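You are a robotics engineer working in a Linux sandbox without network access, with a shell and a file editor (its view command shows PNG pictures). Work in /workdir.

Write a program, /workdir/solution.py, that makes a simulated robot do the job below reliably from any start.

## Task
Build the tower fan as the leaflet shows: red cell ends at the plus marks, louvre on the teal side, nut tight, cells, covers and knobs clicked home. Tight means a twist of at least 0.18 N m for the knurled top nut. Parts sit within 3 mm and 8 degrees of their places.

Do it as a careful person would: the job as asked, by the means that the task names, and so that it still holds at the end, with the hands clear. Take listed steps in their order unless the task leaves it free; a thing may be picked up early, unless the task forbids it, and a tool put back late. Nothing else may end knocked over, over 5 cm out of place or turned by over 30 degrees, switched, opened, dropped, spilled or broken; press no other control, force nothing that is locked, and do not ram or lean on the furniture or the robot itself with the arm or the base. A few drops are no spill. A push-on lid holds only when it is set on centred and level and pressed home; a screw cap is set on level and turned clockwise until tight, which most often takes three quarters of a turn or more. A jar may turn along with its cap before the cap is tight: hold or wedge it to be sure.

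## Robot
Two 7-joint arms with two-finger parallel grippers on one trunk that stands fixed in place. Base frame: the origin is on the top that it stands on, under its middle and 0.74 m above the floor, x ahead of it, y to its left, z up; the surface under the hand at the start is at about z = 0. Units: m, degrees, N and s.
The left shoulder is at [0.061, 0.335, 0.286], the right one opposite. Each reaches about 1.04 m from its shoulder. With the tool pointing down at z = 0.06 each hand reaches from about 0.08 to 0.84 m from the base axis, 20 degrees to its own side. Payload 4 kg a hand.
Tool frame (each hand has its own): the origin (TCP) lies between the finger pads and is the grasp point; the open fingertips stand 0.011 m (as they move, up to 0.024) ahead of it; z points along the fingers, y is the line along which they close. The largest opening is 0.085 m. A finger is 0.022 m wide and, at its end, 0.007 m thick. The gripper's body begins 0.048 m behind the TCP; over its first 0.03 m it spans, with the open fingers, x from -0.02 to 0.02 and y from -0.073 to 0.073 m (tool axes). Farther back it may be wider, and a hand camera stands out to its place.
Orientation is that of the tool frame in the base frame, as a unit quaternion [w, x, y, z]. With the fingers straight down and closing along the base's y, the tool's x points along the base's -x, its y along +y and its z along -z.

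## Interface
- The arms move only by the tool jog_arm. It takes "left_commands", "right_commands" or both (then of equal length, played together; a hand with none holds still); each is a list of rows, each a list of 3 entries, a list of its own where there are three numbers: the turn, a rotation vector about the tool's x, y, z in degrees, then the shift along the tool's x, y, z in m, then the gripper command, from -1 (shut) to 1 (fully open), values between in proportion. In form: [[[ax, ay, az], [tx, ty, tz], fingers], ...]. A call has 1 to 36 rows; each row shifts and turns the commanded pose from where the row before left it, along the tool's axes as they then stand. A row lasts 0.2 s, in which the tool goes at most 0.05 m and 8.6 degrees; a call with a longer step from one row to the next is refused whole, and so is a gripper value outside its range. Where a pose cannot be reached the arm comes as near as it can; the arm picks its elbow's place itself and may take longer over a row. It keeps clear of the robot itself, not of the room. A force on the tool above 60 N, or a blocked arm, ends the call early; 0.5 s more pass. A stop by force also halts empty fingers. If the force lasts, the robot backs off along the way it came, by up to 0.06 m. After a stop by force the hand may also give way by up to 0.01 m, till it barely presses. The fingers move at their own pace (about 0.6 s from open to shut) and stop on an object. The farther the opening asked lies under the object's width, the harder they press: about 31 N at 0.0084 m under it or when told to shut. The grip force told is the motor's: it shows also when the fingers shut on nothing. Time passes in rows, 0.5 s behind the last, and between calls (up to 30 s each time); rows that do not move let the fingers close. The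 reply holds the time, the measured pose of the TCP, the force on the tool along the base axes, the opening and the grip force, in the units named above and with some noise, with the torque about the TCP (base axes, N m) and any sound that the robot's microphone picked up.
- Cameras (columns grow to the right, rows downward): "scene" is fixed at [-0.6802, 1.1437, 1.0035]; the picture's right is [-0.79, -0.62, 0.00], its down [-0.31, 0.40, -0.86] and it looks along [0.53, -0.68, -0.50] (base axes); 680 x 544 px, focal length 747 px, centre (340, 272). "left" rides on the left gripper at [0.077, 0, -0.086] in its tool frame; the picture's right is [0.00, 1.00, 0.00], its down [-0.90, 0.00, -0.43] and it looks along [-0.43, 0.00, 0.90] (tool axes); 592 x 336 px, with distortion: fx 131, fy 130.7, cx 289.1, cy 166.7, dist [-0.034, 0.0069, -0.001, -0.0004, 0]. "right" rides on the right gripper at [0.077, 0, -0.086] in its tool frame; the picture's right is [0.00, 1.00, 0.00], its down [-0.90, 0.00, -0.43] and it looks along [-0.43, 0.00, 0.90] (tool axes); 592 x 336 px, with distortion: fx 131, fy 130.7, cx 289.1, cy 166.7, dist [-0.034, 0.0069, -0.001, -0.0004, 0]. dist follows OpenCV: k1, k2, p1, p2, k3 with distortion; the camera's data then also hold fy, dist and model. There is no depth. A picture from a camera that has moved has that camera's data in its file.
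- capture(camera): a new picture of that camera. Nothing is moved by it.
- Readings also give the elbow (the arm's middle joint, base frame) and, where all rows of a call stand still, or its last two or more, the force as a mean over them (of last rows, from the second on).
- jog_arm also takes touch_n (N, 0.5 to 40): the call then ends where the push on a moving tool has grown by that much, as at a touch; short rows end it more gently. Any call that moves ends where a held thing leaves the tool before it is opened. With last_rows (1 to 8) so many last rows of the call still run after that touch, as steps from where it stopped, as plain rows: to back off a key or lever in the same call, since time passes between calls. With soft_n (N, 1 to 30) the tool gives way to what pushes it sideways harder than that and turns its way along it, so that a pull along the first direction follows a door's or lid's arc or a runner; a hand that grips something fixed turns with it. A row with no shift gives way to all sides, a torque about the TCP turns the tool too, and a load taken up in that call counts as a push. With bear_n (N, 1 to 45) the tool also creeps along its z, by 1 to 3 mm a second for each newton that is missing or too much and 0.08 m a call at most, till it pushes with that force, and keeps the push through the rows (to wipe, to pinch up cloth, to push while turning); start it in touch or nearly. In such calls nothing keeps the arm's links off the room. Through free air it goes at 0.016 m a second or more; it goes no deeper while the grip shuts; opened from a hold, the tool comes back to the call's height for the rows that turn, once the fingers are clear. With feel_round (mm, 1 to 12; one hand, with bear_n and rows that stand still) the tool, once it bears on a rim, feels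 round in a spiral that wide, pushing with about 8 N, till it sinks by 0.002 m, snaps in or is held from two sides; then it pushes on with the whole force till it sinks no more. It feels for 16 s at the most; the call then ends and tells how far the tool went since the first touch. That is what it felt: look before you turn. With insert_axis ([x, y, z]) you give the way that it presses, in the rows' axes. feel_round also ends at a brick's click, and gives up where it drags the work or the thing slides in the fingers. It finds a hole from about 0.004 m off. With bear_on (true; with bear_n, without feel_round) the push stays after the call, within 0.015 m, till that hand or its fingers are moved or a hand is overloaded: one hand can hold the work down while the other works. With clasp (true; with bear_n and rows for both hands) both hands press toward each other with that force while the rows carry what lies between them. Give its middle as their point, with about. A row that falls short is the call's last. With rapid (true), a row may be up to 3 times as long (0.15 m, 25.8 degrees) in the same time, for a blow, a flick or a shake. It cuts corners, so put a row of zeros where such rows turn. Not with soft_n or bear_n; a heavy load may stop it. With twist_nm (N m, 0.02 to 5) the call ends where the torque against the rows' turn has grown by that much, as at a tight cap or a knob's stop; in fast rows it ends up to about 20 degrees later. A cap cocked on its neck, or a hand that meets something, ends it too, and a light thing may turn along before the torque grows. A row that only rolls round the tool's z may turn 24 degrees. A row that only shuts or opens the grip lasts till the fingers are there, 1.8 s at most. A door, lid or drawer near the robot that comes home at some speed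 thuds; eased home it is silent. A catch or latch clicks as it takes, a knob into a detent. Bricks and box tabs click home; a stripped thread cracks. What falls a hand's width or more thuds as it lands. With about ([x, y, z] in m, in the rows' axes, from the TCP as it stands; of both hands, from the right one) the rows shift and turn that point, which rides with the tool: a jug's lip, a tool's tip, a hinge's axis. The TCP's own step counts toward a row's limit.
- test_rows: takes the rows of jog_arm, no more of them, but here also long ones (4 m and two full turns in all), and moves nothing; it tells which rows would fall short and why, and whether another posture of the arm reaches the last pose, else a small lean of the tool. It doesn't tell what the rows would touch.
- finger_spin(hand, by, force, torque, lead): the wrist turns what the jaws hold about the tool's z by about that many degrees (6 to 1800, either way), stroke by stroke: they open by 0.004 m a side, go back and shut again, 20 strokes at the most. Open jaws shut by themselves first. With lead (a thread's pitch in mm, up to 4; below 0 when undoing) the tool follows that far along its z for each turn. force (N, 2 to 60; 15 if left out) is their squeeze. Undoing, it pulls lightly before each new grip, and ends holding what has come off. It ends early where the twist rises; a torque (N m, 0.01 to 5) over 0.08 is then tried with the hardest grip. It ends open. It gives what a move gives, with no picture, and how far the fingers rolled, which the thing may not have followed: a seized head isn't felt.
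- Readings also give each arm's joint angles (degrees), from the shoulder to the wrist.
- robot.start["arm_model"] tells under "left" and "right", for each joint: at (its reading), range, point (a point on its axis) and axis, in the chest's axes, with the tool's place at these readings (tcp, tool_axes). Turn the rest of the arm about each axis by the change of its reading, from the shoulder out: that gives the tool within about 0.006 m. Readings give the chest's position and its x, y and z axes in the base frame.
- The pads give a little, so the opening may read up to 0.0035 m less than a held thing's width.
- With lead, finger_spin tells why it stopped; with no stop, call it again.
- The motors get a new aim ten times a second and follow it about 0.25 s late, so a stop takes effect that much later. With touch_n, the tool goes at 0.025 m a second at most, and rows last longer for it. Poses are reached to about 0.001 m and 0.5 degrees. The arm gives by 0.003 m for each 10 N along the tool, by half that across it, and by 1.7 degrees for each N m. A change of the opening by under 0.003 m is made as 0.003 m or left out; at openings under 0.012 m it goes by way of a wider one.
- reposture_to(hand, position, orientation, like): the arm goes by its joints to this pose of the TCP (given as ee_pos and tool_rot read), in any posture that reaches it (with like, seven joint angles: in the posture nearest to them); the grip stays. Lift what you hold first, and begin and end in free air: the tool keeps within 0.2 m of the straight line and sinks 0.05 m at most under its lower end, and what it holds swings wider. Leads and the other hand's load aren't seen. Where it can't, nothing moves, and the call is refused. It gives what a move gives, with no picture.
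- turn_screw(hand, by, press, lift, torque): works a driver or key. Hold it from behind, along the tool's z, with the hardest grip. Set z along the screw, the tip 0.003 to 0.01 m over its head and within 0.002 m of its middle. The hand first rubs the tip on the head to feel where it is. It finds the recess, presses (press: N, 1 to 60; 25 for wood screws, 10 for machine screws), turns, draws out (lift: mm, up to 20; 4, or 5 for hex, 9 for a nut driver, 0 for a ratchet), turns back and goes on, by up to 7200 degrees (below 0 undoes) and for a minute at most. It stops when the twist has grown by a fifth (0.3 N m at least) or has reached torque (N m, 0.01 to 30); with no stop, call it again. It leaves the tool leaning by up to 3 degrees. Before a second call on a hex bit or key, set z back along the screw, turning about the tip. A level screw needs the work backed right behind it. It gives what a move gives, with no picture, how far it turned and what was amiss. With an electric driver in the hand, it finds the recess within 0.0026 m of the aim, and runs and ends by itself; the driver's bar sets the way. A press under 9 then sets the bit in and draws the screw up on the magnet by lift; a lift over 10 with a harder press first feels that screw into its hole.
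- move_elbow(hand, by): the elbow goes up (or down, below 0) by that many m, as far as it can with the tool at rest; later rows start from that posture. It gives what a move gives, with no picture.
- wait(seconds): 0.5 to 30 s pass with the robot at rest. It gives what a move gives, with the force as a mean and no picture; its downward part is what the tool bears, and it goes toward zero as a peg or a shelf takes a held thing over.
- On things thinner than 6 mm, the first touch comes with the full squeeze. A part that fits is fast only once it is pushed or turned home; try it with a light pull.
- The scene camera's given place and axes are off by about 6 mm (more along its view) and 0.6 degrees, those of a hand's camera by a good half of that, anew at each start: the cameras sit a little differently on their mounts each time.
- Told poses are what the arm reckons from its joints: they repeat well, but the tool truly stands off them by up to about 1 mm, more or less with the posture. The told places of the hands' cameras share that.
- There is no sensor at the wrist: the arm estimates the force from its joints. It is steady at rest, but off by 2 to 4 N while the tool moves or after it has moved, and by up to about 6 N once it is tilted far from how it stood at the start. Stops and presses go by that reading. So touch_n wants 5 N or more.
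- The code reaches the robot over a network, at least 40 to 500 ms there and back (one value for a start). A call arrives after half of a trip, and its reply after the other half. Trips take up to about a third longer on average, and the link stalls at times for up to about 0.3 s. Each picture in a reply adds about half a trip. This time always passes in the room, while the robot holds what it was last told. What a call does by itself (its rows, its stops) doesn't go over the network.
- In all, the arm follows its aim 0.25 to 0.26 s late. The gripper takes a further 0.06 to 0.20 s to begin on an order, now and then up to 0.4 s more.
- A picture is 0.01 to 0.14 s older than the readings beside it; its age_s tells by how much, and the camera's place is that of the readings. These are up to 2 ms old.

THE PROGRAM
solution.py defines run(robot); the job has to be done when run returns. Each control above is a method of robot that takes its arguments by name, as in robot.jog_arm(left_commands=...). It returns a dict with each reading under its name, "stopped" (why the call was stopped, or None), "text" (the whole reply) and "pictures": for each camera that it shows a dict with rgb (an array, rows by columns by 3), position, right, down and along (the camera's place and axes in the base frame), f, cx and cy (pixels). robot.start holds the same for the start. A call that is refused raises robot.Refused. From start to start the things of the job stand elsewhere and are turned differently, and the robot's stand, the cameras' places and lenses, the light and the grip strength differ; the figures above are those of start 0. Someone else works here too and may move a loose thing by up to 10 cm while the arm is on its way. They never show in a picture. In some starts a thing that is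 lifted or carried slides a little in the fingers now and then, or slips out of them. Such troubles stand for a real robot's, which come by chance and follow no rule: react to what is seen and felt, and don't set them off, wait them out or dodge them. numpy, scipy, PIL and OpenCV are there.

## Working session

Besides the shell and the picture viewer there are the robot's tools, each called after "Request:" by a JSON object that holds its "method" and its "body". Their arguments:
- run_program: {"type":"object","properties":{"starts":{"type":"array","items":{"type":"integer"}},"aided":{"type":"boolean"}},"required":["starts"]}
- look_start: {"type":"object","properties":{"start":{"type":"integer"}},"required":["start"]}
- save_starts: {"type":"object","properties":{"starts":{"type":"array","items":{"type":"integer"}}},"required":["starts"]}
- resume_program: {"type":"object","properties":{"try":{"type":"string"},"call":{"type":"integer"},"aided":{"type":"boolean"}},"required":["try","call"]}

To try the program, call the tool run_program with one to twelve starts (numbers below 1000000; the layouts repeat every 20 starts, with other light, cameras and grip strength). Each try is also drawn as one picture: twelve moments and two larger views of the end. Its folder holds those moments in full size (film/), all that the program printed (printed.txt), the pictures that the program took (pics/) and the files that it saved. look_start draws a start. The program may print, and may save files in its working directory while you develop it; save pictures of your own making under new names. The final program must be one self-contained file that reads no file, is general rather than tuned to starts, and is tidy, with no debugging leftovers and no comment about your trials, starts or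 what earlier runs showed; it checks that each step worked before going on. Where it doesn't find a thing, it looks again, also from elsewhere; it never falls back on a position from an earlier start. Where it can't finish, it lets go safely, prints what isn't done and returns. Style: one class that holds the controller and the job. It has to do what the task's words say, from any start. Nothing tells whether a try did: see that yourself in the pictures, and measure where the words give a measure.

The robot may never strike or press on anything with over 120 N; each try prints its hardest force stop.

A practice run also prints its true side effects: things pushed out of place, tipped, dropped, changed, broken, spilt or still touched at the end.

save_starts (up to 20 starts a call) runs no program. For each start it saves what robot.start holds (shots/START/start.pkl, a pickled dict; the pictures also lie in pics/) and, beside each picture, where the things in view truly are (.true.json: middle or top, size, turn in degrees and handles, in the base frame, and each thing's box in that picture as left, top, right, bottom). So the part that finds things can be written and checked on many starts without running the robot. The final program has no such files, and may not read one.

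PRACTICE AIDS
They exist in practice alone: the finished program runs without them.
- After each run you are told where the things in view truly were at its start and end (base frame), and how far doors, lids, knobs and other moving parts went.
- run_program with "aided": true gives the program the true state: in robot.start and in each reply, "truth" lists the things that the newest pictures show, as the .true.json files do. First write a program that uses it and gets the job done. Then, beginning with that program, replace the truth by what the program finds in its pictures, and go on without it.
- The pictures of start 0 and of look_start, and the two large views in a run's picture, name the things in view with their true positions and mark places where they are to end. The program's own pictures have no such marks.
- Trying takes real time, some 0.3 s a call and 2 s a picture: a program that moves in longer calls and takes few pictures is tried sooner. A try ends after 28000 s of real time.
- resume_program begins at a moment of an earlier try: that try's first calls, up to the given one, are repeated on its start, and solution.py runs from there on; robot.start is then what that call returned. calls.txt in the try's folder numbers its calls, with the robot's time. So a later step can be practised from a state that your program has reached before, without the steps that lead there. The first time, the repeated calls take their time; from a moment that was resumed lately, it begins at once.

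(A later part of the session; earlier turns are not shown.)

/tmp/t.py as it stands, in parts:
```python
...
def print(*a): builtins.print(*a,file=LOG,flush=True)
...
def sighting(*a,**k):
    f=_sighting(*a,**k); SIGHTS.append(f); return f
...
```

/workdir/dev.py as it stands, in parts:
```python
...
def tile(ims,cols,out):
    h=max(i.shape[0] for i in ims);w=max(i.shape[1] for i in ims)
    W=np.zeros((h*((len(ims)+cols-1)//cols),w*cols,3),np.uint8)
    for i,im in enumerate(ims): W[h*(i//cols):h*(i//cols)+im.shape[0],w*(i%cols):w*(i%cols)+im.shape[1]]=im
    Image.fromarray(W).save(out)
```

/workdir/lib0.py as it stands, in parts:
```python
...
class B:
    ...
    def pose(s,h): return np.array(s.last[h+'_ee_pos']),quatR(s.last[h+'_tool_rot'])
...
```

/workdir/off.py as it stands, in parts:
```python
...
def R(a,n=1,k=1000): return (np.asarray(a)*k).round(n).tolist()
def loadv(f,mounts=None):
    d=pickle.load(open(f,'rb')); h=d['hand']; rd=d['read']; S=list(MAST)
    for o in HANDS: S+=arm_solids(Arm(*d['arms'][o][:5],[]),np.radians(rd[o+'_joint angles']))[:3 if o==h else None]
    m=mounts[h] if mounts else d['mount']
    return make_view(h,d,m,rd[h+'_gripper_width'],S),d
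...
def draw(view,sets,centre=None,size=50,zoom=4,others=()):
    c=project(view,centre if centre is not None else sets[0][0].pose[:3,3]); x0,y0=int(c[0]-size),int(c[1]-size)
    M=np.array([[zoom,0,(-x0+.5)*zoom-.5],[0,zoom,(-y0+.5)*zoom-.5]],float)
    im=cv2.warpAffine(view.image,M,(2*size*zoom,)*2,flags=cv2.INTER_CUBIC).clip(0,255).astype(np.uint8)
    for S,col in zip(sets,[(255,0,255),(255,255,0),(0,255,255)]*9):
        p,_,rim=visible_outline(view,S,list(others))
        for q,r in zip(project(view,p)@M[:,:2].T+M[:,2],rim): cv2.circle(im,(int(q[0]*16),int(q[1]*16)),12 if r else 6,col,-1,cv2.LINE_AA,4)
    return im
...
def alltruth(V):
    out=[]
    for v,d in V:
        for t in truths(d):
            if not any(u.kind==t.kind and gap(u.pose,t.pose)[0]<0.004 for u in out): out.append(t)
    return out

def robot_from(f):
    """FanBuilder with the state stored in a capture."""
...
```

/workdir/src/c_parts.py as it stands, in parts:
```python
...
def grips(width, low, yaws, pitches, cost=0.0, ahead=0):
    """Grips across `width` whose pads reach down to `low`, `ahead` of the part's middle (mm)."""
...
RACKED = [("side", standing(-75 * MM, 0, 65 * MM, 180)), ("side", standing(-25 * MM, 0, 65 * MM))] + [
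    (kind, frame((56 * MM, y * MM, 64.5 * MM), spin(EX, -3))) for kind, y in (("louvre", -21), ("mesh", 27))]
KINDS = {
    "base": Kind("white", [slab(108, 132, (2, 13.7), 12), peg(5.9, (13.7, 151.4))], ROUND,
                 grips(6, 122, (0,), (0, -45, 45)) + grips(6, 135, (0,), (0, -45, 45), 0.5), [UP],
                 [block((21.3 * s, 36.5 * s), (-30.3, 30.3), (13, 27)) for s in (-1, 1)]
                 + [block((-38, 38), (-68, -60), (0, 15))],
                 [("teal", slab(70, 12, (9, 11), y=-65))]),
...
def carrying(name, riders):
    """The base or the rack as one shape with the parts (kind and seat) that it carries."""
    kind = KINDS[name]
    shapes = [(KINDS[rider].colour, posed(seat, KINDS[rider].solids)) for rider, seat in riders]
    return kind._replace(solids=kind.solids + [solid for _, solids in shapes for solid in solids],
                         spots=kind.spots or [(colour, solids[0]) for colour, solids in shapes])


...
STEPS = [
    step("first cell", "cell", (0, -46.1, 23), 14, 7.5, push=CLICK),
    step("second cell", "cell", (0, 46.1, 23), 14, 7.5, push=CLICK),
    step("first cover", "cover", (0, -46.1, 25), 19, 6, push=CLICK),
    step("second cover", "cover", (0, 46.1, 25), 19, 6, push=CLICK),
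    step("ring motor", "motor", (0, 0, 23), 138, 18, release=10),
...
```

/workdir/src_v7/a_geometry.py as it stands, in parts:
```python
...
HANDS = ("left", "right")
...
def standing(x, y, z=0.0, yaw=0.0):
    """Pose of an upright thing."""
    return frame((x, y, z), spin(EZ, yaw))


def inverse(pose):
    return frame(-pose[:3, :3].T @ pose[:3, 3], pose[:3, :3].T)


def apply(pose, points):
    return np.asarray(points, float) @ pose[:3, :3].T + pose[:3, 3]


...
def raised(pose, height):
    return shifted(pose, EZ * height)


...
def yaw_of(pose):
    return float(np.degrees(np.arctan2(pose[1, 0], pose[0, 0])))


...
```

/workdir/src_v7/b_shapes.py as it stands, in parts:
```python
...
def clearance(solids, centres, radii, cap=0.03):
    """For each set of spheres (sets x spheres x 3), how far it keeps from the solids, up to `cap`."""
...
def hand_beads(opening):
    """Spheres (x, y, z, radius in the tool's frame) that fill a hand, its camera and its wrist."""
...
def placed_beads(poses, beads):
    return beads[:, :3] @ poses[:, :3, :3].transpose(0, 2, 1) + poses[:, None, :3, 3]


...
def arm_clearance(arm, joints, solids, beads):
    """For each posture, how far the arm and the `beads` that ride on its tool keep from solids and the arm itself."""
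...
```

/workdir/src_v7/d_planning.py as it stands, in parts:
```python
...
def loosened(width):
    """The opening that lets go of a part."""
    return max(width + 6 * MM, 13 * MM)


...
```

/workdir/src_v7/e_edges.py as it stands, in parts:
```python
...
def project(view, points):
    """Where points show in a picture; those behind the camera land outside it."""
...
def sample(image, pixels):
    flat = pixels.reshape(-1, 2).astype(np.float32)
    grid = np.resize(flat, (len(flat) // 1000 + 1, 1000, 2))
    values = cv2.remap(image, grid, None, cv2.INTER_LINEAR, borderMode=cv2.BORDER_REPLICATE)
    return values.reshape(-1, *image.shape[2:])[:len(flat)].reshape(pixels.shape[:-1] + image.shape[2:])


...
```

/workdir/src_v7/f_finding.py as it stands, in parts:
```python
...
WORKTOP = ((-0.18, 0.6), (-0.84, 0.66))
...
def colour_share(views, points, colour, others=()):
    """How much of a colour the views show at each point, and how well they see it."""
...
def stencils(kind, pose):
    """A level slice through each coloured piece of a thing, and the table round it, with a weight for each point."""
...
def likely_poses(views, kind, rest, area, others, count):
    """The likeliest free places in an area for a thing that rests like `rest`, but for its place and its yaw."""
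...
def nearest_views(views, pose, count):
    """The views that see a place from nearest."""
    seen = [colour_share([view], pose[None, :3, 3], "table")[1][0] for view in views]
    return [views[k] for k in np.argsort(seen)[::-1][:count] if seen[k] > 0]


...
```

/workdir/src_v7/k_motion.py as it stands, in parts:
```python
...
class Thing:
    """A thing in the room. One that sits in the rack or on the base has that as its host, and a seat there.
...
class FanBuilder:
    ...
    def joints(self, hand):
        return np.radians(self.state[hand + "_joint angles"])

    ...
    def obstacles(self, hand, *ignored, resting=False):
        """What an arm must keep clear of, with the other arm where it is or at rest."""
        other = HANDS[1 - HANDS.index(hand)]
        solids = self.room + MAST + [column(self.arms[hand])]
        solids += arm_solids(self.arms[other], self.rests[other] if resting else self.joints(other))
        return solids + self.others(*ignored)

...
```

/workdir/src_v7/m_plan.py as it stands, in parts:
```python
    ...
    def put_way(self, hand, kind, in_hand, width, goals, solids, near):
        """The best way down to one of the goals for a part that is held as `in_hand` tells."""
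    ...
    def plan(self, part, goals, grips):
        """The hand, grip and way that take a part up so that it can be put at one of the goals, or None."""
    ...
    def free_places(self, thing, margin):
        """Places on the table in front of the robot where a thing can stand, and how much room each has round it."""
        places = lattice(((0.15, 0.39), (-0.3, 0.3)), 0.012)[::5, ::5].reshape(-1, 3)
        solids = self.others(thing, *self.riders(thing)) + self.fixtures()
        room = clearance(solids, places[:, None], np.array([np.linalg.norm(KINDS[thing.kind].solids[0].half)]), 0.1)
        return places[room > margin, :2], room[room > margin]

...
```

View /workdir/v/a.png

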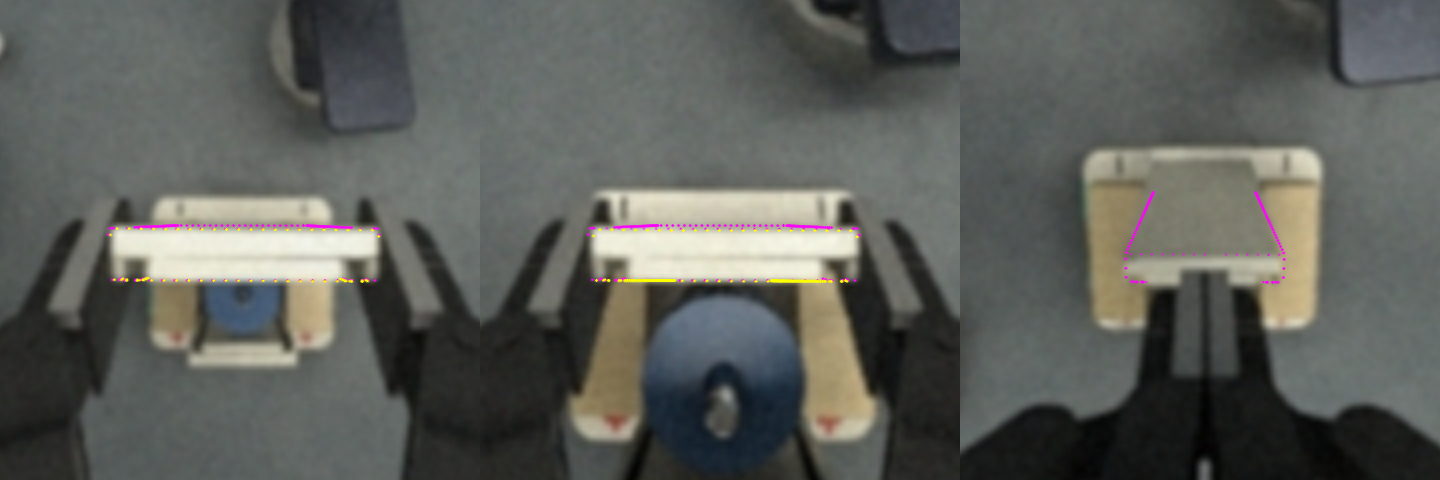

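```bash
cd /workdir && cat > w1.py <<'EOF'
exec(open('/workdir/off.py').read())
for f in sys.argv[1:]:
    s,v,d=robot_from('runs/'+f)
    print(f,[(round(r.pose[1,3]*1000),round((r.pose[0,3]-r.half[0])*1000)) for r in s.room[1::2]])
EOF
export OMP_NUM_THREADS=1; python w1.py 028_start159/state_0393.pkl 027_start139/state_0385.pkl; grep -A3 "== louvre" runs/027_start139/log.txt | cut -c1-120; grep "== second cover" -A14 runs/028_start156/log.txt | cut -c1-200; grep -c NUDGE runs/028_start156/log.txt;  grep "NUDGE\|^  grasp\|set down" runs/028_start156/log.txt | sed -n 4,60p | cut -c1-70 | awk 'NR<6 || NR>32' | head -20
```

```text
028_start159/state_0393.pkl [(-810, 534), (-748, 501), (-688, 489), (-628, 486), (-568, 483), (-508, 479), (-448, 375), (-388, 480), (-328, 487), (-268, 498), (-208, 495), (-148, 492), (-88, 488), (-28, 483), (32, 480), (92, 477), (152, 483), (212, 483), (272, 486), (332, 477), (392, 477), (452, 477), (512, 480), (572, 495), (632, 495)]
027_start139/state_0385.pkl [(-810, 534), (-748, 499), (-688, 486), (-628, 483), (-568, 483), (-508, 480), (-448, 480), (-388, 480), (-328, 485), (-268, 501), (-208, 495), (-148, 492), (-88, 489), (-28, 486), (32, 480), (92, 480), (152, 486), (212, 486), (272, 486), (332, 480), (392, 477), (452, 480), (512, 483), (572, 495), (632, 495)]
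== louvre call 355 clock 826.4 cpu 47
  rack 359 0.7 moved [0.6, -0.9, -0.2] 
  aim 359 louvre [0.7, 0.76] [] moved [-0.2, -1.1, -0.4] err [-1.0, 0.8, -0.2] yaw -0.7 tilt 3.1/3
  grasp right pitch -3 / 0 [391.0, -485.0, 65.0] w 55.0 71.0 cost 0.5
== second cover call 172 clock 353.9 cpu 45
  BRING_OUT 172 [([369.0, 287.0, 11.0], 0)]
  aim 176 cover [0.59, 0.59] [0.71, 0.71] moved [0.2, 2.1, -0.0] err [-1.4, -1.6, -0.0] yaw 0.0 tilt 0.0/0
  grasp right pitch -24 / -24 [370.0, 289.0, 11.0] w 75.0 85.0 cost 2.2
  REFUSED 183 reposture_to [214.0, 217.0, 206.0] [46.0, 39.0, -0.0, 115.0, 83.0, -60.0, -29.0] cover posture_to was refused: it found no way there; nothing moved
  REFUSED 185 reposture_to [214.0, 217.0, 206.0] [46.0, 39.0, -0.0, 115.0, 83.0, -60.0, -29.0] cover posture_to was refused: it found no way there; nothing moved
  # 191 jog_arm {'touch_n': 7} [213.8, 218.4, 22.6] z 15.0 F [0.4, -2.0, -2.8] Tz 0.2 w 0.0752 |  TOUCH
  aim 195 cover [0.57] [] moved [0.7, 0.1, -0.0] err [0.7, -2.9, -0.5] yaw 0.1 tilt 90.0/90
  set down cover [211.0, 225.0, 14.0] err [0.7, -2.9, -0.5] yaw 0.1 tilt 90.0/90
  things base(190,-79) rack(354,-407) side(383,-337) side(363,-384) louvre(313,-450) mesh(358,-469) cover(211,225,t90) plate(347,-216) drum(367,65) drum(85,146) drum(190,54) motor(342,159) knob(363,-5
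  BRING_OUT 195 [([211.0, 225.0, 14.0], 90)]
  aim 200 cover [0.71] [] moved [-0.8, 0.8, -0.0] err [-0.1, -2.1, -0.6] yaw 0.2 tilt 90.0/90
  grasp right pitch 0 / 0 [210.0, 226.0, 14.0] w 22.0 38.0 cost 0.7
  # 209 jog_arm {'touch_n': 7} [284.9, 285.8, 33.9] z 14.6 F [-0.1, -1.0, 1.1] Tz 0.13 w 0.0213 |  TOUCH
  set down cover [285.0, 285.0, 15.0] err [75.0, 57.0, -0.5] yaw -0.1 tilt 90.0/90
0
  grasp left pitch -24 / -24 [375.0, -59.0, 9.0] w 18.0 34.0 cost 3.1
  grasp right pitch -36 / -36 [202.0, 206.0, 11.0] w 29.0 45.0 cost 1.
  grasp right pitch -24 / -24 [370.0, 289.0, 11.0] w 75.0 85.0 cost 2.
  set down cover [211.0, 225.0, 14.0] err [0.7, -2.9, -0.5] yaw 0.1 ti
  grasp right pitch 0 / 0 [210.0, 226.0, 14.0] w 22.0 38.0 cost 0.7
  grasp right pitch 0 / 0 [255.0, 271.0, 14.0] w 22.0 38.0 cost 0.6
  set down cover [255.0, 270.0, 15.0] err [0.0, -3.0, -0.5] yaw -0.2 t
  grasp right pitch 0 / 0 [254.0, 271.0, 14.0] w 22.0 38.0 cost 0.6
  set down cover [240.0, 270.0, 15.0] err [-15.0, -2.0, -0.5] yaw 0.2 
  grasp right pitch 0 / 0 [240.0, 270.0, 14.0] w 22.0 38.0 cost 0.6
  set down cover [240.0, 270.0, 15.0] err [0.0, -2.0, -0.5] yaw 0.2 ti
  grasp right pitch 0 / 0 [240.0, 270.0, 14.0] w 22.0 38.0 cost 0.7
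  set down cover [255.0, 285.0, 15.0] err [15.0, 14.0, -0.5] yaw 0.2 t
  grasp right pitch 0 / 0 [254.0, 286.0, 14.0] w 22.0 38.0 cost 0.7
  set down cover [240.0, 300.0, 15.0] err [-15.0, 13.0, -0.5] yaw 0.2 
  grasp right pitch 0 / 0 [239.0, 301.0, 14.0] w 22.0 38.0 cost 0.6
  set down cover [255.0, 270.0, 14.0] err [15.0, -32.0, -0.5] yaw 0.1 
  grasp right pitch 0 / 0 [255.0, 271.0, 14.0] w 22.0 38.0 cost 0.6
  set down cover [240.0, 270.0, 14.0] err [-15.0, -2.0, -0.5] yaw 0.1 
  grasp right pitch 0 / 0 [240.0, 271.0, 14.0] w 22.0 38.0 cost 0.6
```

```bash
cd /workdir && cat > w2.py <<'EOF'
exec(open('/workdir/off.py').read())
s,v,d=robot_from(glob.glob('runs/028_start156/cap_0176*')[0])
st=STEPS[3]; seat=raised(s.base.pose@st.seat,st.release); part=[t for t in s.things if t.kind=='cover' and not t.step][0]; kind=KINDS['cover']
for hand in HANDS:
    for g in kind.grips[:12]:
        w=s.put_way(hand,'cover',inverse(g.pose),g.width,[seat],s.obstacles(hand,part,resting=True),s.rests[hand])
        if w: print(hand,round(np.degrees(np.arcsin(g.pose[2,0]))),round(w.cost,1),end='; ')
pl,room=s.free_places(part,0.005); print(len(pl))
t=time.time(); n=0
for k in np.argsort(-room)[::12][:20]:
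    r=[bool(s.plan(Thing('cover',standing(*pl[k],.011,yaw_of(s.base.pose)+y)),[seat],kind.grips)) for y in (0,60,120)]; n+=3
    print(R(pl[k],0),R(room[k],0),np.array(r)*1,end='; ')
print((time.time()-t)/n)
EOF
export OMP_NUM_THREADS=1; python w2.py; cat q5.py; grep -n "not to be\|things" runs/028_start158/log.txt | cut -c1-100 | head -7; ls runs/028_start158 | grep survey | head -12 | tr '\n' ' '
```

```text
318
[255.0, 300.0] 99.0 [0 0 0]; [225.0, 240.0] 80.0 [0 0 0]; [195.0, 225.0] 73.0 [0 0 0]; [360.0, 285.0] 65.0 [0 0 0]; [240.0, 225.0] 60.0 [0 0 0]; [210.0, -240.0] 56.0 [0 0 0]; [390.0, -60.0] 51.0 [0 0 0]; [285.0, 255.0] 50.0 [0 0 0]; [270.0, 240.0] 46.0 [0 0 0]; [225.0, -225.0] 43.0 [0 0 0]; [195.0, 300.0] 40.0 [0 0 0]; [210.0, -285.0] 37.0 [0 0 0]; [195.0, -270.0] 35.0 [0 0 0]; [225.0, -210.0] 33.0 [0 0 0]; [360.0, -105.0] 30.0 [0 0 0]; [240.0, -255.0] 28.0 [0 0 0]; [345.0, -105.0] 26.0 [0 0 0]; [285.0, 45.0] 23.0 [0 0 0]; [285.0, 75.0] 21.0 [0 0 0]; [165.0, 135.0] 20.0 [0 0 0]; 0.5392276684443156
exec(open('/workdir/off.py').read())
# per run: survey scores of true parts, and raw brightness
runs=sorted(glob.glob('runs/0[12][36890]*'))[int(sys.argv[1])::2]
for run in runs:
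    fs=[f for f in sorted(glob.glob(run+'/cap*'))[:16] if 'survey' in f or 'spin' in f]
    s,_,d=robot_from(sorted(glob.glob(run+'/state*'))[1]); L=[loadv(f,s.mounts) for f in fs]; V=[v for v,d in L]; T=alltruth(L); row={}
    for t in T:
        if t.kind in dict(RACKED) or t.kind=='base': continue
        oth=[b for u in s.things if gap(u.pose,t.pose)[0]>.02 for b in bulk(u)]
        x=sighting(V,KINDS[t.kind],t.pose,oth); row[t.kind]=min(row.get(t.kind,9),x.score)
    t=[t for t in T if t.kind=='plate'][0]; v=nearest_views(V,t.pose,1)[0]; px=project(v,apply(t.pose,[.012,.015,.002])); d=[d for u,d in L if u is v][0]
    B=[u for u in s.things if u.kind=='base'][0]; bs=sighting(V,KINDS['base'],B.pose,s.others(B)).score
    print(run[5:8],run[14:],*['%s %2.0f'%(k[:3],row.get(k,0)*100) for k in ('cover','plate','cell','drum','motor','knob','nut')],'bas %2.0f'%(bs*100),d['rgb'][int(px[1]),int(px[0])],flush=True)
2:looking round: the rack is not to be seen
4:looking round: the rack is not to be seen
6:looking round: the rack is not to be seen
14:looking round: the rack is not to be seen
16:looking round: the rack is not to be seen
18:  things base(204,-132) rack(413,-378) side(417,-303) side(414,-353) louvre(389,-433) mesh(437,-4
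136:  things base(205,-132) rack(413,-378) side(256,119) louvre(389,-432) mesh(437,-435) plate(372,-
cap_0006_survey.pkl cap_0010_survey.pkl cap_0015_survey.pkl cap_0018_survey.pkl cap_0022_survey.pkl cap_0025_survey.pkl cap_0030_survey.pkl cap_0033_survey.pkl cap_0039_survey.pkl cap_0042_survey.pkl cap_0046_survey.pkl cap_0050_survey.pkl 
```

```bash
cd /workdir && cat > w2.py <<'EOF'
exec(open('/workdir/off.py').read())
for f in sorted(glob.glob('runs/028_start156/state*'))[1:7]:
    s,v,d=robot_from(f); st=STEPS[3]; seat=raised(s.base.pose@st.seat,st.release); kind=KINDS['cover']; print(f[-8:],R(s.base.pose[:2,3]),round(yaw_of(s.base.pose),1),end=' ')
    for hand in HANDS:
        S=s.obstacles(hand,resting=True)
        for g in kind.grips[:12]:
            w=s.put_way(hand,'cover',inverse(g.pose),g.width,[seat],S,s.rests[hand])
            if w:
                b=hand_beads(loosened(g.width)); print(hand,round(np.degrees(np.arcsin(g.pose[2,0]))),round(w.cost,1),'room',R(clearance(S,placed_beads(w.poses,b),b[:,3]).min()),'arm',R(arm_clearance(s.arms[hand],w.joints[None],S,b[-1:])),end='; ')
    print()
L=[loadv(f,{h:np.zeros(6) for h in HANDS}) for f in sorted(glob.glob('runs/028_start158/cap*survey*'))[:8]]; V=[v for v,d in L]; T=alltruth(L)
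K=carrying('rack',RACKED); t=[t for t in T if t.kind=='rack'][0]; P=standing(*t.pose[:2,3],0,yaw_of(t.pose))
s,_,_=robot_from(sorted(glob.glob('runs/028_start158/state*'))[1]); P=[t for t in s.things if t.kind=='rack'][0].pose
x=sighting(V,K,P,[]); print('true',x.score,x.support)
for colour,points,weights in stencils(K,P):
    sh,se=colour_share(V,points[weights!=0],colour); ins=weights[weights!=0]>0; print(colour,[round(float(sh[k].mean()),2) for k in (ins,~ins) if k.any()],end='; ')
for p in likely_poses(V,K,np.eye(4),WORKTOP,[],5): print(R(p[:2,3],0),round(yaw_of(p)),round(sighting(V,K,p,[]).score,2),end='; ')
tile([draw(v,[],P[:3,3],70,3) for v in nearest_views(V,P,3)],3,'v/a.png')
EOF
export OMP_NUM_THREADS=1; python w2.py
```

```text
0051.pkl [189.4, -77.7] 85.9 left 30 2.6 room 4.2 arm [7.9]; left -30 2.4 room 4.2 arm [8.0]; 
0083.pkl [188.7, -76.5] 85.8 left 30 2.6 room 4.2 arm [8.4]; left -30 2.3 room 4.2 arm [8.5]; 
0138.pkl [188.9, -77.2] 86.0 left 30 2.6 room 4.2 arm [8.1]; left -30 2.4 room 4.2 arm [8.1]; 
0172.pkl [190.0, -78.8] 85.9 
2646.pkl [188.9, -77.1] 86.0 left 30 2.9 room 3.0 arm [8.1]; left -30 2.7 room 3.0 arm [8.2]; 
2668.pkl [188.8, -78.2] 86.0 Traceback (most recent call last):
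  File "/workdir/w2.py", line 12, in <module>
    K=carrying('rack',RACKED); t=[t for t in T if t.kind=='rack'][0]; P=standing(*t.pose[:2,3],0,yaw_of(t.pose))
                                 ~~~~~~~~~~~~~~~~~~~~~~~~~~~~~~~~^^^
IndexError: list index out of range
```

View /workdir/v/a.png

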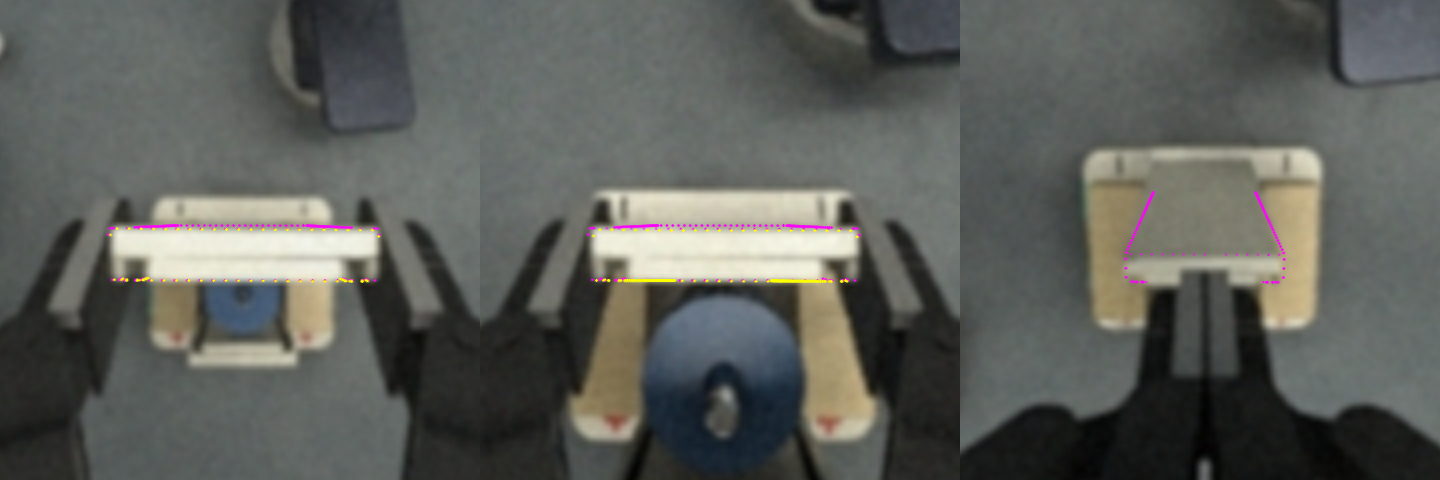

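```bash
cd /workdir && cat > w2.py <<'EOF'
exec(open('/workdir/off.py').read())
L=[loadv(f,{h:np.zeros(6) for h in HANDS}) for f in sorted(glob.glob('runs/028_start158/cap*survey*'))[:8]]; V=[v for v,d in L]
K=carrying('rack',RACKED)
s,_,_=robot_from(sorted(glob.glob('runs/028_start158/state*'))[1]); P=[t for t in s.things if t.kind=='rack'][0].pose
x=sighting(V,K,P,[]); print('true',x.score,x.support)
for colour,points,weights in stencils(K,P):
    sh,se=colour_share(V,points[weights!=0],colour); ins=weights[weights!=0]>0; print(colour,[round(float(sh[k].mean()),2) for k in (ins,~ins) if k.any()],end='; ')
for p in likely_poses(V,K,np.eye(4),WORKTOP,[],5): print(R(p[:2,3],0),round(yaw_of(p)),round(sighting(V,K,p,[]).score,2),end='; ')
tile([draw(v,[],P[:3,3],70,3) for v in nearest_views(V,P,3)],3,'v/a.png')
for v in nearest_views(V,P,3): print(sample(v.tint,project(v,apply(P,[[0,0,.006],[.02,.02,.006],[-.05,0.03,.006]]))).round(2).tolist())
EOF
export OMP_NUM_THREADS=1; python w2.py
```

```text
true 0.1554037260166354 0.5741763166531596
dark [0.43, 0.3]; white [0.37, 0.37]; white [0.26, 0.37]; teal [0.46, 0.34]; pale [0.11, 0.39]; table [0.66]; [405.0, -387.0] -90 0.15; [408.0, -357.0] -95 0.16; [399.0, -312.0] -90 0.09; [411.0, -291.0] 85 0.15; [429.0, -390.0] -125 0.09; [[0.03999999910593033, -0.019999999552965164, -0.75, 0.0], [0.029999999329447746, -0.019999999552965164, -0.6000000238418579, 0.0], [0.07000000029802322, -0.07000000029802322, 0.5099999904632568, 0.0]]
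[[0.07999999821186066, -0.05999999865889549, 0.7300000190734863, 0.0], [0.09000000357627869, -0.12999999523162842, 0.25999999046325684, 0.0], [0.07000000029802322, -0.10999999940395355, 0.5400000214576721, 0.0]]
[[-0.5799999833106995, -0.05000000074505806, -0.5099999904632568, 0.0], [-0.8199999928474426, -0.05000000074505806, -0.3199999928474426, 0.0], [0.07999999821186066, -0.12999999523162842, -0.009999999776482582, 0.0]]
```

View /workdir/v/a.png

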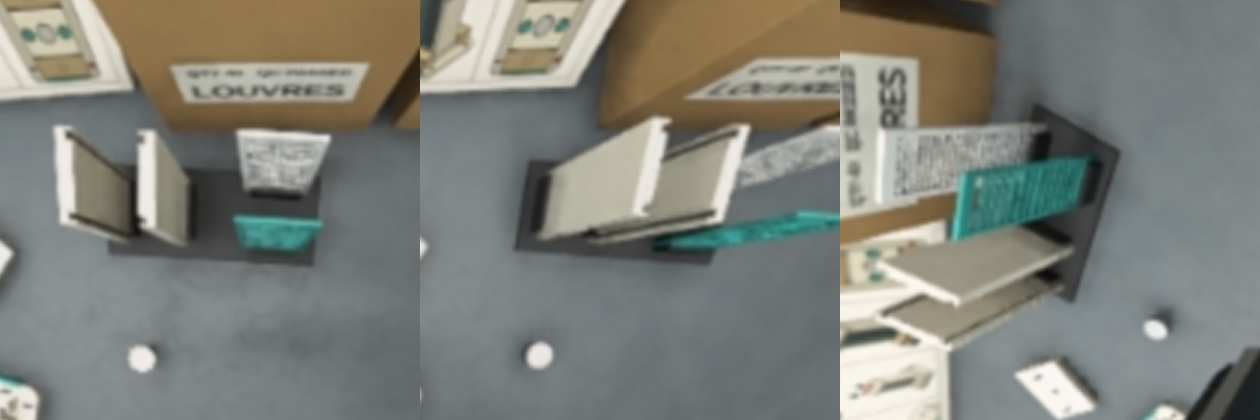

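```bash
cd /workdir && wc -l src/*.py && cat src/a_geometry.py src/b_shapes.py
```

```text
   184 src/a_geometry.py
   129 src/b_shapes.py
   189 src/c_parts.py
   140 src/d_planning.py
   232 src/e_edges.py
   187 src/f_finding.py
   184 src/g_strays.py
   208 src/k_motion.py
   255 src/l_sight.py
    68 src/m_plan.py
   165 src/n_handling.py
   212 src/o_job.py
     4 src/z_run.py
  2157 total
import itertools
import re
from collections import Counter, namedtuple
from contextlib import suppress
from types import SimpleNamespace

import cv2
import numpy as np
from scipy.ndimage import gaussian_filter, gaussian_filter1d, map_coordinates, maximum_filter
from scipy.sparse.csgraph import dijkstra
from scipy.spatial.transform import Rotation

MM = 0.001
HANDS = ("left", "right")
EX, EY, EZ = np.eye(3)


# ---------------------------------------------------------------- poses

def spin(axis, degrees):
    """Rotation matrix about an axis."""
    return Rotation.from_rotvec(np.radians(degrees) * np.asarray(axis, float)).as_matrix()


def frame(position=(0, 0, 0), rotation=None):
    """4 x 4 pose."""
    pose = np.eye(4)
    pose[:3, 3] = position
    if rotation is not None:
        pose[:3, :3] = rotation
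    return pose


def standing(x, y, z=0.0, yaw=0.0):
    """Pose of an upright thing."""
    return frame((x, y, z), spin(EZ, yaw))


def inverse(pose):
    return frame(-pose[:3, :3].T @ pose[:3, 3], pose[:3, :3].T)


def apply(pose, points):
    return np.asarray(points, float) @ pose[:3, :3].T + pose[:3, 3]


def shifted(pose, offset):
    """The pose moved along the base frame's axes."""
    return frame(pose[:3, 3] + offset, pose[:3, :3])


def raised(pose, height):
    return shifted(pose, EZ * height)


def twisted(pose, twist):
    """The pose after a small shift and turn (6 numbers, m and rad) in its own axes."""
    return pose @ frame(twist[:3], Rotation.from_rotvec(twist[3:]).as_matrix())


def rotation_vector(rotation):
    return Rotation.from_matrix(rotation).as_rotvec()


def gap(a, b):
    """Distance (m) and angle (degrees) between two poses."""
    return (float(np.linalg.norm(a[:3, 3] - b[:3, 3])),
            float(np.degrees(np.linalg.norm(rotation_vector(a[:3, :3].T @ b[:3, :3])))))


def blend(a, b, share):
    turn = Rotation.from_rotvec(share * rotation_vector(a[:3, :3].T @ b[:3, :3])).as_matrix()
    return frame(a[:3, 3] + share * (b[:3, 3] - a[:3, 3]), a[:3, :3] @ turn)


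def yaw_of(pose):
    return float(np.degrees(np.arctan2(pose[1, 0], pose[0, 0])))


def tilt_of(pose):
    return float(np.degrees(np.arccos(np.clip(pose[2, 2], -1, 1))))


def pointing_down(yaw, pitch=0.0, roll=0.0):
    """Tool rotation with the camera's side toward `yaw`; a positive pitch lifts the camera's side."""
    return spin(EZ, yaw) @ np.diag([1.0, -1.0, -1.0]) @ spin(EX, roll) @ spin(EY, pitch)


def unit(vector):
    return vector / (np.linalg.norm(vector, axis=-1, keepdims=True) + 1e-12)


# ---------------------------------------------------------------- arm kinematics

Arm = namedtuple("Arm", "points axes tool_axes low high shunned")


def turns(axes, angles):
    """Rotation matrices for a batch of angles (rad) about one axis, or about one axis each."""
    return Rotation.from_rotvec(np.asarray(axes) * angles[:, None]).as_matrix()


def arm_from_model(model, chest):
    """The told arm, turned back to where all joints read zero."""
    points = np.array(model["point"] + [model["tcp"]], float) + chest
    axes = unit(np.array(model["axis"], float))
    tool = np.array(model["tool_axes"], float).T
    for j, angle in enumerate(model["at"]):
        back = spin(axes[j], -angle)
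        points[j + 1:] = (points[j + 1:] - points[j]) @ back.T + points[j]
        axes[j + 1:] = axes[j + 1:] @ back.T
        tool = back @ tool
    limits = np.radians(model["range"])
    return Arm(points, axes, Rotation.from_matrix(tool).as_matrix(), limits[:, 0], limits[:, 1], [])


def forward(arm, joints):
    """Joint points (the TCP last), joint axes and tool rotation for a batch of postures."""
    count = len(joints)
    points, axes = np.empty((count, 8, 3)), np.empty((count, 7, 3))
    rotation = np.tile(np.eye(3), (count, 1, 1))
    points[:, 0] = arm.points[0]
    for j in range(7):
        axes[:, j] = rotation @ arm.axes[j]
        rotation = rotation @ turns(arm.axes[j], joints[:, j])
        points[:, j + 1] = points[:, j] + rotation @ (arm.points[j + 1] - arm.points[j])
    return points, axes, rotation @ arm.tool_axes


def tool_pose(arm, joints):
    points, _, rotation = forward(arm, joints[None])
    return frame(points[0, 7], rotation[0])


def follow(arm, joints, poses, rounds=5):
    """Postures next to `joints` that reach `poses`, and which of them truly do."""
    joints = joints.copy()
    for _ in range(rounds + 1):
        points, axes, rotation = forward(arm, joints)
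        error = np.hstack([poses[:, :3, 3] - points[:, 7],
                           0.3 * rotation_vector(poses[:, :3, :3] @ rotation.transpose(0, 2, 1))])
        jacobian = np.concatenate([np.cross(axes, points[:, 7:] - points[:, :7]), 0.3 * axes], 2)
        normal = jacobian.transpose(0, 2, 1) @ jacobian + 1e-5 * np.eye(6)
        step = (jacobian @ np.linalg.solve(normal, error[..., None]))[..., 0]
        joints += step * np.minimum(1, 0.4 / (np.abs(step).max(1, keepdims=True) + 1e-9))
    return joints, np.linalg.norm(error, axis=1) < 0.5 * MM


def postures(arm, poses, swivels):
    """Postures for each pose, by elbow swivel and wrist side: the poses' indices and the joints."""
    index, swivel, flip = (a.ravel() for a in np.meshgrid(
        np.arange(len(poses)), np.radians(swivels), (1, -1), indexing="ij"))
    goal = poses[index]
    upper, fore, hand = np.diff(arm.points[[1, 3, 5, 7], 2])
    reach = goal[:, :3, 3] - hand * goal[:, :3, 2] - (*arm.points[0, :2], arm.points[1, 2])
    length = np.linalg.norm(reach, axis=1).clip(0.2, upper + fore - 1e-4)[:, None]
    toward = unit(reach)
    up = unit(EZ - toward * toward[:, 2:])
    along = (upper ** 2 - fore ** 2 + length ** 2) / (2 * length)
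    elbow = toward * along + np.sqrt(upper ** 2 - along ** 2) * (
        np.cos(swivel)[:, None] * up + np.sin(swivel)[:, None] * np.cross(toward, up))
    q = np.zeros((len(goal), 7))
    ahead = np.where((elbow[:, :2] * toward[:, :2]).sum(1) < -0.02, -1, 1)
    q[:, 0] = np.arctan2(ahead * elbow[:, 1], ahead * elbow[:, 0])
    q[:, 1] = ahead * np.arccos(unit(elbow)[:, 2])
    rotation = turns(EZ, q[:, 0]) @ turns(EY, q[:, 1])
    lower = (unit(toward * length - elbow)[:, None] @ rotation)[:, 0]
    q[:, 2], q[:, 3] = np.arctan2(lower[:, 1], lower[:, 0]), np.arccos(lower[:, 2].clip(-1, 1))
    rotation = rotation @ turns(EZ, q[:, 2]) @ turns(EY, q[:, 3])
    wrist = rotation.transpose(0, 2, 1) @ goal[:, :3, :3] @ arm.tool_axes.T
    q[:, 4] = np.arctan2(flip * wrist[:, 1, 2], flip * wrist[:, 0, 2])
    q[:, 5] = flip * np.arccos(wrist[:, 2, 2].clip(-1, 1))
    q[:, 6] = np.arctan2(flip * wrist[:, 2, 1], -flip * wrist[:, 2, 0])
    q[:, ::2] *= np.sign(arm.axes[::2, 2])
    near = (limit_margin(arm, q) > -0.05) & (np.linalg.norm(reach, axis=1) < upper + fore)
    if not near.any():
        return index[near], q[near]
    q, reached = follow(arm, q[near], goal[near], 4)
    return index[near][reached], q[reached]


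def limit_margin(arm, joints):
    return np.minimum(joints - arm.low, arm.high - joints).min(-1)



# ---------------------------------------------------------------- solids

Solid = namedtuple("Solid", "pose half radius")


def block(x, y, z, radius=0.0):
    """A box between the given limits (mm), its upright edges rounded by `radius`."""
    limits = np.sort([x, y, z], axis=1) * MM
    return Solid(frame(limits.mean(1)), np.diff(limits, axis=1)[:, 0] / 2, radius * MM)


def slab(length, width, z, radius=0.0, x=0.0, y=0.0):
    return block((x - length / 2, x + length / 2), (y - width / 2, y + width / 2), z, radius)


def peg(diameter, z, x=0.0, y=0.0):
    return slab(diameter, diameter, z, diameter / 2, x, y)


def tube(a, b, radius):
    """A cylinder from one point to another (m)."""
    a, b = np.asarray(a, float), np.asarray(b, float)
    rotation = Rotation.align_vectors([unit(b - a)], [EZ])[0].as_matrix()
    return Solid(frame((a + b) / 2, rotation), np.array([radius, radius, np.linalg.norm(b - a) / 2]), radius)


def posed(pose, solids):
    return [solid._replace(pose=pose @ solid.pose) for solid in solids]


def distance(solid, points):
    """Signed distance of points from a solid."""
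    local = np.abs((points - solid.pose[:3, 3]) @ solid.pose[:3, :3]) - solid.half
    x, y, z = local[..., 0] + solid.radius, local[..., 1] + solid.radius, local[..., 2]
    flat = np.hypot(x.clip(0), y.clip(0)) + np.maximum(x, y).clip(None, 0) - solid.radius
    return np.hypot(flat.clip(0), z.clip(0)) + np.maximum(flat, z).clip(None, 0)


def clearance(solids, centres, radii, cap=0.03):
    """For each set of spheres (sets x spheres x 3), how far it keeps from the solids, up to `cap`."""
    result = np.full(len(centres), cap)
    if not len(centres):
        return result
    low, high = (centres - radii[:, None]).min(1), (centres + radii[:, None]).max(1)
    for solid in solids:
        middle, extent = solid.pose[:3, 3], np.abs(solid.pose[:3, :3]) @ solid.half + cap
        near = np.flatnonzero(((low < middle + extent) & (high > middle - extent)).all(1) & (result > 0))
        if len(near):
            result[near] = np.minimum(result[near], (distance(solid, centres[near]) - radii).min(1))
    return result


def beads_in(solids):
    """Spheres (x, y, z, radius) that roughly fill the solids."""
    beads = []
    for solid in solids:
        radius = max(solid.half.min(), 5 * MM)
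        spans = [np.linspace(-h, h, int(np.ceil(1.4 * h / radius)) + 1) for h in (solid.half - 0.7 * radius).clip(0)]
        beads += [(*apply(solid.pose, point), radius) for point in itertools.product(*spans)]
    return np.array(beads)


# ---------------------------------------------------------------- the robot's body

WIDEST = 85 * MM
MAST = [peg(112, (0, 100)), block((-115, 86), (-36, 36), (90, 135)), tube((0, 0, 0.12), (-0.15, 0, 0.75), 0.025),
        block((-300, 0), (-130, 130), (700, 950))]
TABLE = block((-2000, 2000), (-2000, 2000), (-200, 0))
UNSEEN_ROOM = [TABLE, block((380, 900), (-900, 900), (0, 185)), block((530, 900), (-900, 900), (0, 275))]


def fingertip(opening):
    """How far the fingertips stand ahead of the TCP."""
    return np.sqrt(0.0575 ** 2 - (opening / 2 - 0.0057) ** 2) - 0.033


def hand_beads(opening):
    """Spheres (x, y, z, radius in the tool's frame) that fill a hand, its camera and its wrist."""
    half, tip = opening / 2 / MM, fingertip(opening) / MM
    finger = [(x, half + 3.5, tip - 3.5, 3.5) for x in (-8, -2.7, 2.7, 8)]
    finger += [(x, half + 6.5, tip - back, 6.5) for x in (-5, 5) for back in (12, 22, 32)]
    joint, corner = (half + 8, tip - 45), (half + 26, tip - 52)
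    finger += [(x, y, z, 8) for x in (-12, 0, 12) for y, z in np.linspace(joint, (13, -70), 3)]
    finger += [(x, y, z, 10) for x in (-5, 5) for y, z in np.linspace(corner, (55 + half / 5, -82), 3)]
    finger += [(x, y, -58, 10) for x in (-10, 0, 10) for y in (5, 15)]
    finger += [(0, 20, -86, 21), (0, 42, -90, 15), (-38, 14, -97, 20), (-38, 14, -112, 20),
               (84, 10, -95, 18), (84, 10, -108, 18), (60, 25, -170, 28)]
    middle = [(0, 0, -back, radius) for back, radius in ((112, 41), (145, 44), (185, 46), (225, 46), (265, 46))]
    middle += [(56, 0, -124, 16), (76, 0, -124, 16), (62, 0, -170, 28)]
    return np.array(finger + [(x, -y, z, r) for x, y, z, r in finger] + middle) * MM


def placed_beads(poses, beads):
    return beads[:, :3] @ poses[:, :3, :3].transpose(0, 2, 1) + poses[:, None, :3, 3]


def tool_poses(points, rotation):
    poses = np.tile(np.eye(4), (len(points), 1, 1))
    poses[:, :3, :3], poses[:, :3, 3] = rotation, points[:, 7]
    return poses


def column(arm):
    return tube(arm.points[0] * (1, 1, 0), arm.points[0] * (1, 1, 0) + 0.3 * EZ, 0.056)


def arm_solids(arm, joints):
    """An arm as an obstacle."""
    points, _, rotation = forward(arm, joints[None])
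    ends = [(points[0, a], points[0, b], unit(points[0, b] - points[0, a])) for a, b in ((1, 3), (3, 5), (5, 6))]
    hand = [block((-58, 102), (-50, 50), (-190, -76)), block((-22, 22), (-75, 75), (-95, 25))]
    return ([column(arm)] + [tube(a - 0.05 * way, b + 0.05 * way, 0.056) for a, b, way in ends]
            + posed(frame(points[0, 7], rotation[0]), hand))


def arm_clearance(arm, joints, solids, beads):
    """For each posture, how far the arm and the `beads` that ride on its tool keep from solids and the arm itself."""
    points, _, rotation = forward(arm, joints)
    shoulder, elbow, wrist = points[:, 1:2], points[:, 3:4], points[:, 5:6]
    upper = shoulder + np.linspace(0.42, 1, 5)[:, None] * (elbow - shoulder)
    fore = elbow + np.linspace(0.2, 1, 5)[:, None] * (wrist - elbow)
    hand = placed_beads(tool_poses(points, rotation), beads)
    along = unit(elbow - shoulder)
    share = ((hand - shoulder) * along).sum(2, keepdims=True).clip(0, 0.42)
    own = (np.linalg.norm(hand - shoulder - share * along, axis=2) - beads[:, 3] - 0.056).min(1)
    links = clearance(solids, np.hstack([upper, fore]), np.full(10, 0.06))
    return np.minimum(np.minimum(own, links), clearance(solids, hand, beads[:, 3]))
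```

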